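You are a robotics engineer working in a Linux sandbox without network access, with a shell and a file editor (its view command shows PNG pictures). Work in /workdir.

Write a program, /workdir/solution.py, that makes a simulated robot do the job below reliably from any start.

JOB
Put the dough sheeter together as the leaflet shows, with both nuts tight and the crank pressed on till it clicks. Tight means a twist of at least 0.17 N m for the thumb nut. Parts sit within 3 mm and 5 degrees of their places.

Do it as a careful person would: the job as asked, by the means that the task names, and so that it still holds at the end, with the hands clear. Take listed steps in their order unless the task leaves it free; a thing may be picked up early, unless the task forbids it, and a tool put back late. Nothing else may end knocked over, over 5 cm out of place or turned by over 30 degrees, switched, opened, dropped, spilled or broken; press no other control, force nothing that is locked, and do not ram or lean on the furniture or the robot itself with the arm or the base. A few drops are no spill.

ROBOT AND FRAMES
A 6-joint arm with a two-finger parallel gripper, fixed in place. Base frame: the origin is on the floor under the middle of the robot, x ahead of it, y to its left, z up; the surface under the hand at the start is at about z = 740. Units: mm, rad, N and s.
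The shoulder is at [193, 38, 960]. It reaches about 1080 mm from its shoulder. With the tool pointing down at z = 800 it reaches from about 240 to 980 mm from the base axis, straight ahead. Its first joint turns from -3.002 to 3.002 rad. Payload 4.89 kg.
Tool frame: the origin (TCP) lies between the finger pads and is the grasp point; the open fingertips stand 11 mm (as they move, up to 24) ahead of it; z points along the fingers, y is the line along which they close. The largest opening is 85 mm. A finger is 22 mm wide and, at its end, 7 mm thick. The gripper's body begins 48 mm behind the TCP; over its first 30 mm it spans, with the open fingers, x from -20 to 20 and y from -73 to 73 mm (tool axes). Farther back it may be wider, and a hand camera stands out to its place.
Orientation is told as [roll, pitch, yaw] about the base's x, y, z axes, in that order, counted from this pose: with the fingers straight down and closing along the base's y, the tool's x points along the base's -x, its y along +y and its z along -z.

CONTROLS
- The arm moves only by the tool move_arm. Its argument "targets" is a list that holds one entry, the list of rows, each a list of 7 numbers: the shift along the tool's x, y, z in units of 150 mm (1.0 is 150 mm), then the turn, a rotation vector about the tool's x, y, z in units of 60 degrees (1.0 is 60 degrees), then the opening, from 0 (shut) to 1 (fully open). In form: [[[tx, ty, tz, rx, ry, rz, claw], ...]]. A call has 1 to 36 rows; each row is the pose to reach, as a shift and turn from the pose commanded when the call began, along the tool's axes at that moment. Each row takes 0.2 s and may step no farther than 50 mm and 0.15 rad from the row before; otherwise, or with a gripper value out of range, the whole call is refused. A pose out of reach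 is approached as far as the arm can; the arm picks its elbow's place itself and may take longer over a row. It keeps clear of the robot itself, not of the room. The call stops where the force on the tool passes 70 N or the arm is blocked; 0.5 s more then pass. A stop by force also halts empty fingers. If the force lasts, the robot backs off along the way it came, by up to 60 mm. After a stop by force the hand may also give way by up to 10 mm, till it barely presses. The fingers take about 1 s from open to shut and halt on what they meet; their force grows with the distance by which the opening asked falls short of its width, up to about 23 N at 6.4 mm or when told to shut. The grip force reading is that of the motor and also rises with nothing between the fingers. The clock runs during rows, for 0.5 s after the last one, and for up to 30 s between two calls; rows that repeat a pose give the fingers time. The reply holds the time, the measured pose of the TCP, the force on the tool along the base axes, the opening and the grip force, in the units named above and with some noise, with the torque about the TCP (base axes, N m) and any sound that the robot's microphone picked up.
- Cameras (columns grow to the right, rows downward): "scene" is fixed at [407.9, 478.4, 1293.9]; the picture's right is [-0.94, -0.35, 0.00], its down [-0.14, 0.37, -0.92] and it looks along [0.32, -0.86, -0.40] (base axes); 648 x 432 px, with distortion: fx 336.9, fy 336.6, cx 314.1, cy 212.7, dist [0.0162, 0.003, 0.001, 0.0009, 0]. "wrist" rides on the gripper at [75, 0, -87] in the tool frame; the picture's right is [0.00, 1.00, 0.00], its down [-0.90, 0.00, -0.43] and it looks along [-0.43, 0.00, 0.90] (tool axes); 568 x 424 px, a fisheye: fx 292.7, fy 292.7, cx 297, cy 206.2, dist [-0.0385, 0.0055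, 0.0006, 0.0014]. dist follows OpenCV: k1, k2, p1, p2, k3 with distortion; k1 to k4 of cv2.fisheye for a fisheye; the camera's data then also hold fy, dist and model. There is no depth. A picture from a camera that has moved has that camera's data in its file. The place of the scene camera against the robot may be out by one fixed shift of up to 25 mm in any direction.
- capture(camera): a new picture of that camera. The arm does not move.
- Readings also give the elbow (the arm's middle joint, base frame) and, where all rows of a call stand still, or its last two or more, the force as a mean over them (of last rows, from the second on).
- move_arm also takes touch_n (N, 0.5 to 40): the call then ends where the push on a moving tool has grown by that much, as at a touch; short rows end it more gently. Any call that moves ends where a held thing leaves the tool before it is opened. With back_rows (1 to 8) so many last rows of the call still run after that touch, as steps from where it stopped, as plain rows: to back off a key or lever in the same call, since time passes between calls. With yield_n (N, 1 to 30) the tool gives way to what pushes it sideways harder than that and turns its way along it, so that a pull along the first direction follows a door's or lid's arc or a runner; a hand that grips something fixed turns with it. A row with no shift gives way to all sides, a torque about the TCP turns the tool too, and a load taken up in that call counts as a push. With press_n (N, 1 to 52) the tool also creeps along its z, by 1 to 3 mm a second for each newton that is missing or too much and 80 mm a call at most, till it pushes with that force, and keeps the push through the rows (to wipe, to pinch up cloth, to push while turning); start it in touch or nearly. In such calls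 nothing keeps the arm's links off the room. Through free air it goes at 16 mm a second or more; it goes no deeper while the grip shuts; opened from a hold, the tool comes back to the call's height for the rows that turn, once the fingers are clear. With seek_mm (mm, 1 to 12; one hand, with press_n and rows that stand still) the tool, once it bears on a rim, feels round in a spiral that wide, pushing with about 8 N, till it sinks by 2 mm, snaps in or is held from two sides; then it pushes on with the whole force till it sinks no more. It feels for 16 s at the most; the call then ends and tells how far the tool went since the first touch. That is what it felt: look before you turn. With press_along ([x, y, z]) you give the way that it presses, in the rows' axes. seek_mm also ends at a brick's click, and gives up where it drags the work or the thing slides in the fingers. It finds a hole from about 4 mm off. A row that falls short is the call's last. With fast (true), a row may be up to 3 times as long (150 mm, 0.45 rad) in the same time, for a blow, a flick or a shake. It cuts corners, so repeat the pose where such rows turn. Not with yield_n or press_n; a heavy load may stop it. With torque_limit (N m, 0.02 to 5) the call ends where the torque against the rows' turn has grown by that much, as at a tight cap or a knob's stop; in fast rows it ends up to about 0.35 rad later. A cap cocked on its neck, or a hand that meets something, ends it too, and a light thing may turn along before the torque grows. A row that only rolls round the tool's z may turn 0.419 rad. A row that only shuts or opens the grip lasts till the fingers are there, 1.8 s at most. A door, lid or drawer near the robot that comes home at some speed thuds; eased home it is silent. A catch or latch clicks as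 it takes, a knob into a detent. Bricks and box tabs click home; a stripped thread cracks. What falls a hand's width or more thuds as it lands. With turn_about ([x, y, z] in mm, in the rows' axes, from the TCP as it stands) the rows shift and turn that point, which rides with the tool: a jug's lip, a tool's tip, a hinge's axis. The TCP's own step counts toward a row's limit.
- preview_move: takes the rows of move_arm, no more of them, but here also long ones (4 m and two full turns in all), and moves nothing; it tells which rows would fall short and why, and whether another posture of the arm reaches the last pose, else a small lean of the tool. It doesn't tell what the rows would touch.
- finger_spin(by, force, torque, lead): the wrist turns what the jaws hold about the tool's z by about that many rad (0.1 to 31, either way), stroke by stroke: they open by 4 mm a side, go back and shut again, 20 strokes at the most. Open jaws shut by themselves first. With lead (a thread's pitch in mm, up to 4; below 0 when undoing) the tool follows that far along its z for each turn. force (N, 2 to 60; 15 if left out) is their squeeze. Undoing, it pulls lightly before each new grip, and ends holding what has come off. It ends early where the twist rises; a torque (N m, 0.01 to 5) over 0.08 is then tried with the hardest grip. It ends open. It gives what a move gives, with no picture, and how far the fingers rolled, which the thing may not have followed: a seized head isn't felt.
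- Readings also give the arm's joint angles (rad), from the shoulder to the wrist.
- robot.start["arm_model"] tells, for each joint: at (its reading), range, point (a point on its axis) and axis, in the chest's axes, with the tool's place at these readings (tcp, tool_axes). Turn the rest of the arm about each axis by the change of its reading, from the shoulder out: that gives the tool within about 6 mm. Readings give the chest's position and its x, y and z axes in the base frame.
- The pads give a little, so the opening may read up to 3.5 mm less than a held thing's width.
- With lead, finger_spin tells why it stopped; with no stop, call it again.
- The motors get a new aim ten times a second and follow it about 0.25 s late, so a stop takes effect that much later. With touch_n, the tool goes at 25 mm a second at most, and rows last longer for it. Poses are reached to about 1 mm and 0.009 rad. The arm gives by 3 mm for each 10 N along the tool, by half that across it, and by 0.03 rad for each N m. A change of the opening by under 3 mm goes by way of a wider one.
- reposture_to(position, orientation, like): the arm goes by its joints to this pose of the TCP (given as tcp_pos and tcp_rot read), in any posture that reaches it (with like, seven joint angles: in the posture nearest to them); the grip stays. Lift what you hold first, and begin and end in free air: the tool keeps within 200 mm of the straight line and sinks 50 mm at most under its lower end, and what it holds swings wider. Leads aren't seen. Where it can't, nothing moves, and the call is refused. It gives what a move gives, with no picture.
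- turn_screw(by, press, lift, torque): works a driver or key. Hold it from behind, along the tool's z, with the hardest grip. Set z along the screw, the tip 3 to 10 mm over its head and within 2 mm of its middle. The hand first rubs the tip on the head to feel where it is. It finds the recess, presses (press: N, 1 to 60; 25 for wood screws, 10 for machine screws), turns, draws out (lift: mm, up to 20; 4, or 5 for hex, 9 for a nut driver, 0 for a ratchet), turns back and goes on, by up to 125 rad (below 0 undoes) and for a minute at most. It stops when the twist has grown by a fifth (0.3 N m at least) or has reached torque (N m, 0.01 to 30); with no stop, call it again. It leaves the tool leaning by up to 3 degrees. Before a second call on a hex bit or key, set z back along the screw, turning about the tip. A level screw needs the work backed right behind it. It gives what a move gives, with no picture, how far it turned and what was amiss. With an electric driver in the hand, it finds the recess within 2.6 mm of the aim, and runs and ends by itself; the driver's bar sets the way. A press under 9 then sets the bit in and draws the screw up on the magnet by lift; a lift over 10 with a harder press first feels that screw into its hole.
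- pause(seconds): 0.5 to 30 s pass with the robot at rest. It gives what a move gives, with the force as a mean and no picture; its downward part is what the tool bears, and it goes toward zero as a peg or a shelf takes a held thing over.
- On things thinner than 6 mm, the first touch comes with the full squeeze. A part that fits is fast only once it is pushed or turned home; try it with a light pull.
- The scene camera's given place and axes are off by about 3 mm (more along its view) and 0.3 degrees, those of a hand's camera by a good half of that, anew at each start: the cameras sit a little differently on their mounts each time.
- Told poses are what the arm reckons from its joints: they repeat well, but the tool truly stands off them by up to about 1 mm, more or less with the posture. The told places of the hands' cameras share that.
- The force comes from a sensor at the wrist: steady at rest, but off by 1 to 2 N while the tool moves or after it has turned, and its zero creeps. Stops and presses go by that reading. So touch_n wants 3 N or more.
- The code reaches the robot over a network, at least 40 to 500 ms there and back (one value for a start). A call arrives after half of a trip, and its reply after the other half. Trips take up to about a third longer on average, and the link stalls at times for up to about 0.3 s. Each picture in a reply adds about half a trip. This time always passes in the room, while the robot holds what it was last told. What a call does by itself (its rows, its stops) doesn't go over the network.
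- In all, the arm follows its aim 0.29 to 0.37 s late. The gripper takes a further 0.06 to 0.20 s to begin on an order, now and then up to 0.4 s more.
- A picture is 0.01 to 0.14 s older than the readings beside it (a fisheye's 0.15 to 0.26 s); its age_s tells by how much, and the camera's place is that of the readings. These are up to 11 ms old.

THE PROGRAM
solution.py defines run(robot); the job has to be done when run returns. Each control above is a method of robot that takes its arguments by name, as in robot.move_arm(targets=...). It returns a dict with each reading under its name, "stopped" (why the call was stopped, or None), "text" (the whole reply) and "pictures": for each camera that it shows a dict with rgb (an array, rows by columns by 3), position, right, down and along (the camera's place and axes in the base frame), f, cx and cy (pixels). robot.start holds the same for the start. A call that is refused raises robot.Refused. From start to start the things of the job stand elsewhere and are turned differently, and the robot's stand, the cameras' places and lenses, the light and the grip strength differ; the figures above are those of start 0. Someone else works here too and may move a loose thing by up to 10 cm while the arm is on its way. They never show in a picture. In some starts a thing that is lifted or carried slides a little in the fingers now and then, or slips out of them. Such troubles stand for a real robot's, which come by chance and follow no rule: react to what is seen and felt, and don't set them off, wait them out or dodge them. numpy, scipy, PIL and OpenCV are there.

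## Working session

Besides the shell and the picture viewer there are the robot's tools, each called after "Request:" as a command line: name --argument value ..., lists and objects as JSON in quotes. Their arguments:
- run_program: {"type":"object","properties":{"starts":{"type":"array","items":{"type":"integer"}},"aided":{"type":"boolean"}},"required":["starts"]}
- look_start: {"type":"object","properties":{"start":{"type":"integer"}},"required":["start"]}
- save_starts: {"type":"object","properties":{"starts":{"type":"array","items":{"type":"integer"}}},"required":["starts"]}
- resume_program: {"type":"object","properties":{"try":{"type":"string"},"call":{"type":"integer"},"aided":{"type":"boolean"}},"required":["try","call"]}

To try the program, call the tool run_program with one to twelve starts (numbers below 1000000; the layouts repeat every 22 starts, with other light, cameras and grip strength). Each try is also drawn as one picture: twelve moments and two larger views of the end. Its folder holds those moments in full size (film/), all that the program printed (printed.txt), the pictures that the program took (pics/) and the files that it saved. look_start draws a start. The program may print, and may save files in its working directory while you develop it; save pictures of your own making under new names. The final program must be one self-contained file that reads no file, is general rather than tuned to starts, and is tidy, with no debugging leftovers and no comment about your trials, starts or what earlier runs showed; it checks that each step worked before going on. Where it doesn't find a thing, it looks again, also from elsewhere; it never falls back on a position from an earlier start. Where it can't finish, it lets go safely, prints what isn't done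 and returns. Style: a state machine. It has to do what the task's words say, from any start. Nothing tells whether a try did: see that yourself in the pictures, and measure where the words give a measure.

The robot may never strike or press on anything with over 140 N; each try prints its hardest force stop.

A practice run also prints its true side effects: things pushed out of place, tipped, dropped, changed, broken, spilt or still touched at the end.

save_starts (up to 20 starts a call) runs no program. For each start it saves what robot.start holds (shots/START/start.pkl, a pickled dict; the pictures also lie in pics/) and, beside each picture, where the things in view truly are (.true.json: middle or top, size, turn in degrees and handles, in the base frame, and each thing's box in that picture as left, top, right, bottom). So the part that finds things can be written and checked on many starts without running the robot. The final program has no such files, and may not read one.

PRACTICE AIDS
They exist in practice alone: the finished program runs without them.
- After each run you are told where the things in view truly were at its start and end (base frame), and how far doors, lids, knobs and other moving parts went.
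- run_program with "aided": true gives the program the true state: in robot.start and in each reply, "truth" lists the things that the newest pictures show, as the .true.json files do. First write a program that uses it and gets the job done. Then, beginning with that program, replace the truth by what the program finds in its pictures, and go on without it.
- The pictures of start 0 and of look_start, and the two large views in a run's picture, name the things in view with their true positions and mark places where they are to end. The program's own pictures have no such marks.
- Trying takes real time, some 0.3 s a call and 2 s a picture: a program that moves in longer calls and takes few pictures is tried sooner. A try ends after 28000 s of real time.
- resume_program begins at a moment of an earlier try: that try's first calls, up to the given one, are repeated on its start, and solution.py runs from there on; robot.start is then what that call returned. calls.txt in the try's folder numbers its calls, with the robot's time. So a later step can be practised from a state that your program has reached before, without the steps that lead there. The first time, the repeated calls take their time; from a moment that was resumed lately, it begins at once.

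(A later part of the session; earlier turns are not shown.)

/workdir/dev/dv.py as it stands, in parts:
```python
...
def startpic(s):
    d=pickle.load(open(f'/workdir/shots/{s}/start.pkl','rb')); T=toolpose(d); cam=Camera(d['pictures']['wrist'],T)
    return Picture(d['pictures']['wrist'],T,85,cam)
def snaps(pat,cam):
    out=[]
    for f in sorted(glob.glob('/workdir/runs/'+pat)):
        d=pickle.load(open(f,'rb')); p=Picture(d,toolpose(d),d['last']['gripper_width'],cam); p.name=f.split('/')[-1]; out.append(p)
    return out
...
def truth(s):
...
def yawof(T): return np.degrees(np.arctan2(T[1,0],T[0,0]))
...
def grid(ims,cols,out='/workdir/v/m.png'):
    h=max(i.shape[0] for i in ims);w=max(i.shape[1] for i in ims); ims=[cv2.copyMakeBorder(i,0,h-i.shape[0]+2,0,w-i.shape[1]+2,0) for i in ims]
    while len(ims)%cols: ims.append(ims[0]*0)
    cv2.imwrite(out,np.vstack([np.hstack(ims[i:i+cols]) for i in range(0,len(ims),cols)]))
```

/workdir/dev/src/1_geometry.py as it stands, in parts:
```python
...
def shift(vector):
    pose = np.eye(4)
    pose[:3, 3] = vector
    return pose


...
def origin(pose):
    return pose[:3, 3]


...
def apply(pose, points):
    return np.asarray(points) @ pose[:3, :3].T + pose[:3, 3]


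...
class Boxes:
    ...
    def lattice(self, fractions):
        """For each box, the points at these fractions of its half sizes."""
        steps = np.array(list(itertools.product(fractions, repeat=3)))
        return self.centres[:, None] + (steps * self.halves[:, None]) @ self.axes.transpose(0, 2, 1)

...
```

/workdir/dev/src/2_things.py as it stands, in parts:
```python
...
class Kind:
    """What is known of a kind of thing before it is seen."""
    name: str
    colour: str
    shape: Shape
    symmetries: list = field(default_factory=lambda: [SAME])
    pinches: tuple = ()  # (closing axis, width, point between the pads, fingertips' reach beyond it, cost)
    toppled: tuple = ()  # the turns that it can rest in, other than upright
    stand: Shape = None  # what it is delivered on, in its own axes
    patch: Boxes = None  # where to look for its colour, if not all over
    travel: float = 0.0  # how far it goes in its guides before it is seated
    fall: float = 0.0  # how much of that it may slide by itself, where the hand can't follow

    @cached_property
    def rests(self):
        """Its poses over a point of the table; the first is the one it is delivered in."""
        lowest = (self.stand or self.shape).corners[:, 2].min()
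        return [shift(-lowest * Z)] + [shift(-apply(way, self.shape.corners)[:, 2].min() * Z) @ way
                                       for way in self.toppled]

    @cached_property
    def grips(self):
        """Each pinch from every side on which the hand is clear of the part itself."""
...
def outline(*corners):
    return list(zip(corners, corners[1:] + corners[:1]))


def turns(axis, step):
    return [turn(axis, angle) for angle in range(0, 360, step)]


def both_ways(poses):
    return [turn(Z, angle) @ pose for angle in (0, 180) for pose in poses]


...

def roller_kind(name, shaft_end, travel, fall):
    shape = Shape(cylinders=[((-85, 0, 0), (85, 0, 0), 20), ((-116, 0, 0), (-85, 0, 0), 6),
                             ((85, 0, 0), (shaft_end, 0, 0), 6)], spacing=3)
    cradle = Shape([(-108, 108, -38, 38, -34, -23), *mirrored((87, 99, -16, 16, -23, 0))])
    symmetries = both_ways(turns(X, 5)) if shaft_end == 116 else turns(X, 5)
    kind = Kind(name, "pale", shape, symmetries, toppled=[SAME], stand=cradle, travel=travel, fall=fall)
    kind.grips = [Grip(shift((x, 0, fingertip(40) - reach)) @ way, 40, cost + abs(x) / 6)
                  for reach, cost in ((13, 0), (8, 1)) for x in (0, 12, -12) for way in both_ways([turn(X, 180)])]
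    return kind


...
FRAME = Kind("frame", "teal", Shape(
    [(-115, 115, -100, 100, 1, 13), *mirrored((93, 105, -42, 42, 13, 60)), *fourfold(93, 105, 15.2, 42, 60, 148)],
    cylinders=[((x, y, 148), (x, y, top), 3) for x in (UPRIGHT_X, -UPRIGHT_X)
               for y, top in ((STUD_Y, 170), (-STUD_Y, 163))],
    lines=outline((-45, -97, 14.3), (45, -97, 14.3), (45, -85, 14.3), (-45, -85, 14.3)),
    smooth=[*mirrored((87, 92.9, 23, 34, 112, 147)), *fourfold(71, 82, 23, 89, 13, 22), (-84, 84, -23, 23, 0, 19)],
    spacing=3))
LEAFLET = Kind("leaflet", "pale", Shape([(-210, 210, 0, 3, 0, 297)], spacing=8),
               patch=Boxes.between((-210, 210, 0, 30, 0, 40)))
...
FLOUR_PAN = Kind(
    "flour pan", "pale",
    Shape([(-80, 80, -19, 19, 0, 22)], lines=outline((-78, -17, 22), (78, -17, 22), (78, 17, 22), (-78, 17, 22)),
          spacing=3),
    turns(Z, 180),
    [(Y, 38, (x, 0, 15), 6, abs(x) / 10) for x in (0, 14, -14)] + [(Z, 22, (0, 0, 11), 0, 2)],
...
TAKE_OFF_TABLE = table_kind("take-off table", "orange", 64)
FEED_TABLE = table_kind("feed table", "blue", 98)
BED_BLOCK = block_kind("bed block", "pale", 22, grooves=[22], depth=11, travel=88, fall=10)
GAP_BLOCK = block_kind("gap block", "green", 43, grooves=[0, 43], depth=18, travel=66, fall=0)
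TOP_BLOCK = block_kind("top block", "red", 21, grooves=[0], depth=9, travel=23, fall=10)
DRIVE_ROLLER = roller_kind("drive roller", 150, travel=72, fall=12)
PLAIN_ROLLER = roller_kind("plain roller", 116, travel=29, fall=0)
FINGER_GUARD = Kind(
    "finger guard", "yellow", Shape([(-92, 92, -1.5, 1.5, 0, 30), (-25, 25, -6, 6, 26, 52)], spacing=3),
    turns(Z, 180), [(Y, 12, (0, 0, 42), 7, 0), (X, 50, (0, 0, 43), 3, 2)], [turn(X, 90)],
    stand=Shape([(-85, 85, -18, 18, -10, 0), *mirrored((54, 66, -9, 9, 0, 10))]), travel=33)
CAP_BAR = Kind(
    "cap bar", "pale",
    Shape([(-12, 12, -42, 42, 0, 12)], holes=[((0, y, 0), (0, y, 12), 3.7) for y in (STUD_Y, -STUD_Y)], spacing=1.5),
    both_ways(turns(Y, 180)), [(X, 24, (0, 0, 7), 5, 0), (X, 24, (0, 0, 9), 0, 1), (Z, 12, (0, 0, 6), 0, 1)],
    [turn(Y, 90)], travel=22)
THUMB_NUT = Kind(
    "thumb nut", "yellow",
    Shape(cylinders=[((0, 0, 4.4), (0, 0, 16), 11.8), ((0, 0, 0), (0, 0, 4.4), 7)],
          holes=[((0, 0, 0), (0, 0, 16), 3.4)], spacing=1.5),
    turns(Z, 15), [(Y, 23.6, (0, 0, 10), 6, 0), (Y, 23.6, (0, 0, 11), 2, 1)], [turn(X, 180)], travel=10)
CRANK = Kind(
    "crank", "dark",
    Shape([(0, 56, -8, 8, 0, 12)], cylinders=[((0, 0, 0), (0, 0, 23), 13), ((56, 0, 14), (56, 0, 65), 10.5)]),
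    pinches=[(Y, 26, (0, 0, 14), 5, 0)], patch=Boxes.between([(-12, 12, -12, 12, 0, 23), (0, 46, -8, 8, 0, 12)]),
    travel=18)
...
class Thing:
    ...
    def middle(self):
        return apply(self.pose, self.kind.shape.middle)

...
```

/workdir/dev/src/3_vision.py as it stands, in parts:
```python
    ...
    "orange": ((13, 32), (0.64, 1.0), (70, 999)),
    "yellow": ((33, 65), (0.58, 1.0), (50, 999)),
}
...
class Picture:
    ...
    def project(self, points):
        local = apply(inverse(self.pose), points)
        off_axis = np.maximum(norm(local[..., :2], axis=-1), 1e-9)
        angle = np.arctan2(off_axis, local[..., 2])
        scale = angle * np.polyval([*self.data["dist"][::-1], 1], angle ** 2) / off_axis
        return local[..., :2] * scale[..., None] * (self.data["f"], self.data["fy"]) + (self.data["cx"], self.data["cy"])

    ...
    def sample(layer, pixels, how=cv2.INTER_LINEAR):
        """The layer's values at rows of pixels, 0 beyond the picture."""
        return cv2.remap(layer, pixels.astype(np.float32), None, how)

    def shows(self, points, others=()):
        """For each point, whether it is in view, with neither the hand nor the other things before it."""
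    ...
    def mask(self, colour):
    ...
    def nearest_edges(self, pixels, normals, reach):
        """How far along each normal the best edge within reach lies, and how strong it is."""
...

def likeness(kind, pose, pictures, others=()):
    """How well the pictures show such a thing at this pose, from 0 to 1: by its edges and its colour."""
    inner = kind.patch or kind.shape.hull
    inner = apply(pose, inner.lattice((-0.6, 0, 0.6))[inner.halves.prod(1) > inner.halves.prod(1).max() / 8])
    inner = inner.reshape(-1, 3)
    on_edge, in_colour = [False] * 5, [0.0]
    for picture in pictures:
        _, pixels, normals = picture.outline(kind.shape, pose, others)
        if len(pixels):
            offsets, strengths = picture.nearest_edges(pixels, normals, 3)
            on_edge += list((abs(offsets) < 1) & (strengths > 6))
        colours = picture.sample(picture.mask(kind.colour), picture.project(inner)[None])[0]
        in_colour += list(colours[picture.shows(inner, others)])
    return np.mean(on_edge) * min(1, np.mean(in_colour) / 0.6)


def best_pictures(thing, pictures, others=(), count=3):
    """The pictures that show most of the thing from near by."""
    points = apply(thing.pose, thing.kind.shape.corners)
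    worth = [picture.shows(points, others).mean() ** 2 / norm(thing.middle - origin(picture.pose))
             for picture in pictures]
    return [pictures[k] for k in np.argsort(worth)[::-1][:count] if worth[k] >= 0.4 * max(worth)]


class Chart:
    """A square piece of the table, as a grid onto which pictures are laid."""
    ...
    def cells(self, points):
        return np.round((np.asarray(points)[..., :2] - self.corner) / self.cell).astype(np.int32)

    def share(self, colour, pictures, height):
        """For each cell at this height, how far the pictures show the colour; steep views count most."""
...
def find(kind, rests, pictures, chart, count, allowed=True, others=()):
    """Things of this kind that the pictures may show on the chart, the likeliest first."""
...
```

```bash
cd /workdir/dev && python - <<'E'
import re
def sub(f,a,b,n=1):
    s=open(f).read(); assert s.count(a)>=1,(f,a); open(f,'w').write(s.replace(a,b) if n==0 else s.replace(a,b,n))
sub('src/2_things.py','''    travel: float = 0.0  #''','''    mark: tuple = None  # (colour, points) that tell its ends apart
    travel: float = 0.0  #''')
sub('src/2_things.py','''    spacing=3))
LEAFLET''','''    spacing=3), mark=("yellow", [(x, -91, 14) for x in (-35, -12, 12, 35)]))
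LEAFLET''')
sub('src/2_things.py','def roller_kind(name, shaft_end, travel, fall):','def roller_kind(name, shaft_end, travel, fall, mark=None):')
sub('src/2_things.py','''    symmetries = both_ways(turns(X, 5)) if shaft_end == 116 else turns(X, 5)
    kind = Kind(name, "pale", shape, symmetries, toppled=[SAME], stand=cradle, travel=travel, fall=fall)''','''    symmetries = turns(X, 5) if mark else both_ways(turns(X, 5))
    kind = Kind(name, "pale", shape, symmetries, toppled=[SAME], stand=cradle, mark=mark, travel=travel, fall=fall)''')
sub('src/2_things.py','150, travel=72, fall=12)','150, travel=72, fall=12,\n                           mark=("grey", [(x, 0, 0) for x in (126, 132, 138, 144)]))')
sub('src/3_vision.py','''    "dark":''','''    "grey": ((-180, 180), (0.0, 0.27), (0, 999)),
    "dark":''')
sub('src/3_vision.py','"yellow": ((33, 65), (0.58','"yellow": ((32, 65), (0.54')
sub('src/3_vision.py','''    @cached_property
    def edge_distances''','''    def colours(self, colour, points, others=()):
        """For those of the points that are in view, whether they have the colour."""
        return list(self.sample(self.mask(colour), self.project(points)[None])[0][self.shows(points, others)])

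    @cached_property
    def edge_distances''')
s=open('src/3_vision.py').read()
a=s.index('def likeness'); b=s.index('def best_pictures')
s=s[:a]+'''def likeness(kind, pose, pictures, others=()):
    """How well the pictures show such a thing at this pose, from 0 to 1: by its edges and its colours."""
    patch = kind.patch or kind.shape.hull
    sizes = patch.halves.prod(1)
    inner = apply(pose, np.vstack(patch.lattice((-0.6, 0, 0.6))[sizes > sizes.max() / 8]))
    on_edge, in_colour, marked = [False] * 5, [0.0], [0.5]
    for picture in pictures:
        _, pixels, normals = picture.outline(kind.shape, pose, others)
        if len(pixels):
            offsets, strengths = picture.nearest_edges(pixels, normals, 3)
            on_edge += list((abs(offsets) < 1) & (strengths > 6))
        in_colour += picture.colours(kind.colour, inner, others)
        if kind.mark:
            marked += picture.colours(kind.mark[0], apply(pose, kind.mark[1]), others)
    return np.mean(on_edge) * min(1, np.mean(in_colour) / 0.6) * min(1, 0.4 + 1.2 * np.mean(marked))


'''+s[b:]
open('src/3_vision.py','w').write(s)
E
cat > ed.py <<'E'
import glob
def _file(a):
    fs=[f for f in glob.glob('/workdir/dev/src/*.py') if a in open(f).read()]
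    assert len(fs)==1 and open(fs[0]).read().count(a)==1,('not unique/missing',a[:80],fs); return fs[0]
def sub(a,b):
    f=_file(a); s=open(f).read(); open(f,'w').write(s.replace(a,b))
def between(a,b,new):
    """replace from a up to (not including) the next b"""
    f=_file(a); s=open(f).read(); i=s.index(a); j=s.index(b,i+len(a)) if b else len(s); open(f,'w').write(s[:i]+new+s[j:])
E
cat > t2.py <<'E'
from dv import *
ims=[]
for s in map(int,sys.argv[1:]):
    p0=startpic(s); P=snaps(f'009_start{s}/snap*survey.pkl',p0.camera); T=truth(s); t0=time.time()
    ch=Chart((450,-450),800); wood=ch.share('wood',P,740)
    m=cv2.morphologyEx((wood>.6).astype(np.uint8),cv2.MORPH_OPEN,np.ones((5,5)))
    c=max(cv2.findContours(m,cv2.RETR_EXTERNAL,cv2.CHAIN_APPROX_SIMPLE)[0],key=cv2.contourArea); top=np.zeros_like(m); cv2.fillConvexPoly(top,cv2.convexHull(c),1)
    r=cv2.minAreaRect(c); print('start',s,'table',np.array(r[0])*3+ch.corner,np.array(r[1])*3,round(r[2]))
    top=cv2.erode(top,np.ones((5,5))); allowed=top.copy(); things=[]
    for k,n in [(FRAME,1),(LEAFLET,1),(DRIVE_ROLLER,1),(PLAIN_ROLLER,1),(FEED_TABLE,1),(TAKE_OFF_TABLE,1),(FINGER_GUARD,1),(FLOUR_PAN,1),(CAP_BAR,2),(GAP_BLOCK,2),(TOP_BLOCK,2),(BED_BLOCK,2),(CRANK,1),(THUMB_NUT,2)]:
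        f=find(k,[shift(740*Z)@k.rests[0]],P,ch,n+2+4*(k is LEAFLET),allowed,things)
        err=[min([norm(t.middle-o.middle) for o in T if o.kind is k] or [0]) for t in f[:n]]
        print(k.name[:7],' '.join('%.2f'%t.score for t in f[:n+1]),'e',*['%.1f'%e for e in err],end=' | ')
        for t in f[:n]:
            things.append(t); cv2.fillConvexPoly(allowed,cv2.convexHull(ch.cells(apply(t.pose,k.shape.corners))),0)
    L=inverse(things[0].pose)@things[1].pose
    print('\n frame yaw %.1f leaflet'%yawof(things[0].pose),origin(L),round(yawof(L)),'crank r',norm(things[-3].middle[:2]-[60,0]).round(),round(time.time()-t0),'s')
    im=(np.dstack([ch.share('pale',P,750),wood*.6,top*.4])*255).astype(np.uint8)
    for t in things:
        for c in t.kind.shape.hull.at(t.pose).lattice((-1,1)): cv2.polylines(im,[cv2.convexHull(ch.cells(c))],True,(255,255,255),1)
    cv2.imwrite(f'/tmp/c{s}.png',im[::-1][60:460,70:510])
E
export OMP_NUM_THREADS=1 OPENBLAS_NUM_THREADS=1; python t2.py 4 7 12 13 > /tmp/a & python t2.py 14 16 17 19 21 > /tmp/b; wait; cat /tmp/a /tmp/b; python -c "
from dv import *
grid([cv2.imread(f'/tmp/c{s}.png') for s in (4,7,12,13,14,16,17,21)],4)"
```

```text
start 4 table [ 510.33 -675.42] [1227.76  707.45] 45
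frame 0.73 0.36 e 0.0 | leaflet 0.67 0.29 e 0.0 | drive r 0.56 0.42 e 3.2 | plain r 0.57 0.53 e 556.4 | feed ta 0.84 0.45 e 2.4 | take-of 0.72 0.37 e 3.9 | finger  0.76 0.48 e 4.2 | flour p 0.38 0.38 e 555.4 | cap bar 0.83 0.77 0.40 e 4.1 3.9 | gap blo 0.84 0.81 e 3.7 4.1 | top blo 0.84 0.83 e 3.1 4.2 | bed blo 0.77 0.74 0.46 e 3.5 2.5 | crank 0.80 0.79 e 0.0 | thumb n 0.94 0.90 0.47 e 3.1 3.6 | 
 frame yaw -135.2 leaflet [-324.67  470.3     2.  ] 0 crank r 759.0 34 s
start 7 table [ 516.42 -540.46] [1234.02  720.06] 45
frame 0.64 0.26 e 0.0 | leaflet 0.23 0.17 e 0.0 | drive r 0.23 0.14 e 74.3 | plain r 0.39 0.32 e 928.3 | feed ta 0.85 0.35 e 2.2 | take-of 0.54 0.02 e 3.4 | finger  0.71 0.42 e 3.5 | flour p 0.81 0.52 e 1.9 | cap bar 0.73 0.72 0.38 e 2.8 4.4 | gap blo 0.83 0.82 e 2.9 3.0 | top blo 0.78 0.10 e 3.4 504.5 | bed blo 0.80 0.67 0.46 e 2.9 3.8 | crank 0.74 0.73 e 0.0 | thumb n 0.85 0.16 0.08 e 2.4 319.8 | 
 frame yaw -134.6 leaflet [-258.02 -264.32    2.  ] 2 crank r 636.0 35 s
start 12 table [ 551.5 -570.5] [1230.37  712.76] 45
frame 0.69 0.25 e 0.0 | leaflet 0.32 0.24 e 0.0 | drive r 0.52 0.37 e 4.0 | plain r 0.54 0.43 e 2.5 | feed ta 0.71 0.43 e 2.5 | take-of 0.65 0.41 e 3.7 | finger  0.73 0.42 e 2.8 | flour p 0.71 0.53 e 2.2 | cap bar 0.81 0.80 0.47 e 2.8 3.0 | gap blo 0.89 0.80 e 3.5 2.9 | top blo 0.94 0.82 0.22 e 2.2 2.5 | bed blo 0.75 0.72 0.46 e 3.5 2.8 | crank 0.72 0.32 e 0.0 | thumb n 0.78 0.70 0.43 e 3.0 2.2 | 
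 frame yaw -134.8 leaflet [-92.45 425.88   2.  ] -99 crank r 634.0 34 s
start 13 table [ 655.15 -598.64] [1232.96  712.43] 45
frame 0.69 0.30 e 0.0 | leaflet 0.29 0.22 e 0.0 | drive r 0.58 0.24 e 1.9 | plain r 0.61 0.39 e 0.6 | feed ta 0.78 0.32 e 3.1 | take-of 0.61 0.37 e 1.7 | finger  0.68 0.40 e 1.9 | flour p 0.44 0.40 e 48.5 | cap bar 0.77 0.76 0.52 e 1.5 0.8 | gap blo 0.80 0.77 e 3.2 2.8 | top blo 0.77 0.67 e 1.9 1.1 | bed blo 0.87 0.41 0.35 e 1.8 144.8 | crank 0.74 0.31 e 0.0 | thumb n 0.70 0.64 0.44 e 1.9 1.9 | 
 frame yaw -134.3 leaflet [-57.83 309.86   2.  ] 167 crank r 729.0 32 s
start 14 table [ 622. -497.] [1234.61  704.28] 45
frame 0.67 0.27 e 0.0 | leaflet 0.23 0.22 e 0.0 | drive r 0.58 0.29 e 0.8 | plain r 0.68 0.63 e 572.4 | feed ta 0.77 0.34 e 1.1 | take-of 0.75 0.39 e 1.8 | finger  0.72 0.40 e 0.6 | flour p 0.68 0.56 e 3.1 | cap bar 0.78 0.78 0.48 e 0.8 1.5 | gap blo 0.70 0.67 0.04 e 0.8 1.4 | top blo 0.89 0.79 e 1.3 1.6 | bed blo 0.80 0.77 0.50 e 0.0 1.9 | crank 0.73 0.34 e 0.0 | thumb n 0.63 0.60 0.38 e 0.8 2.7 | 
 frame yaw -135.3 leaflet [156.98 477.48   2.  ] -81 crank r 576.0 35 s
start 16 table [ 619.26 -571.09] [1226.1   709.52] 45
frame 0.68 0.31 e 0.0 | leaflet 0.47 0.33 e 0.0 | drive r 0.57 0.25 e 3.5 | plain r 0.58 0.41 e 1.4 | feed ta 0.78 0.33 e 1.7 | take-of 0.72 0.24 e 1.8 | finger  0.70 0.48 e 1.4 | flour p 0.76 0.53 e 3.2 | cap bar 0.75 0.72 0.47 e 2.0 1.9 | gap blo 0.84 0.83 0.03 e 1.6 1.8 | top blo 0.77 0.68 0.24 e 1.6 2.5 | bed blo 0.88 0.75 0.45 e 1.9 1.0 | crank 0.78 0.38 e 0.0 | thumb n 0.79 0.66 0.53 e 1.2 1.8 | 
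 frame yaw -134.7 leaflet [398.27 468.31   2.  ] 0 crank r 687.0 36 s
start 17 table [ 473.95 -711.64] [1227.05  704.53] 45
frame 0.76 0.30 e 0.0 | leaflet 0.71 0.19 e 0.0 | drive r 0.51 0.22 e 1.9 | plain r 0.54 0.47 e 1.8 | feed ta 0.69 0.42 e 1.8 | take-of 0.73 0.36 e 1.9 | finger  0.82 0.44 e 3.0 | flour p 0.75 0.51 e 0.2 | cap bar 0.87 0.76 0.46 e 1.7 1.3 | gap blo 0.87 0.77 e 2.1 2.1 | top blo 0.93 0.89 0.22 e 1.3 2.0 | bed blo 0.85 0.84 0.46 e 1.8 1.8 | crank 0.89 0.43 e 0.0 | thumb n 0.82 0.77 0.30 e 1.9 2.8 | 
 frame yaw -134.9 leaflet [-350.51  472.      2.  ] 0 crank r 828.0 34 s
start 19 table [ 653.86 -601.45] [1230.48  712.59] 45
frame 0.80 0.25 e 0.0 | leaflet 0.34 0.31 e 0.0 | drive r 0.66 0.25 e 0.5 | plain r 0.48 0.41 e 2.8 | feed ta 0.85 0.31 e 0.8 | take-of 0.77 0.39 e 1.8 | finger  0.78 0.50 e 1.7 | flour p 0.81 0.67 e 1.0 | cap bar 0.87 0.78 0.43 e 1.3 1.5 | gap blo 0.89 0.88 e 1.3 1.0 | top blo 0.86 0.86 0.25 e 1.0 0.8 | bed blo 0.88 0.85 0.46 e 1.3 2.0 | crank 0.85 0.40 e 0.0 | thumb n 0.85 0.80 0.29 e 1.0 1.9 | 
 frame yaw -134.9 leaflet [-88.87 429.12   2.  ] 113 crank r 707.0 32 s
start 21 table [ 445.75 -676.25] [1232.49  712.76] 45
frame 0.49 0.26 e 0.0 | leaflet 0.20 0.11 e 0.0 | drive r 0.22 0.18 e 565.1 | plain r 0.37 0.31 e 361.1 | feed ta 0.58 0.24 e 6.0 | take-of 0.78 0.41 e 3.5 | finger  0.61 0.42 e 3.6 | flour p 0.36 0.32 e 348.2 | cap bar 0.67 0.51 0.29 e 3.5 2.5 | gap blo 0.61 0.60 e 2.6 2.8 | top blo 0.69 0.67 0.03 e 2.8 3.0 | bed blo 0.76 0.64 0.33 e 4.8 3.5 | crank 0.63 0.28 e 0.0 | thumb n 0.57 0.49 0.16 e 3.9 5.3 | 
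 frame yaw -135.6 leaflet [-220.19 -186.29    2.  ] 2 crank r 620.0 34 s
```

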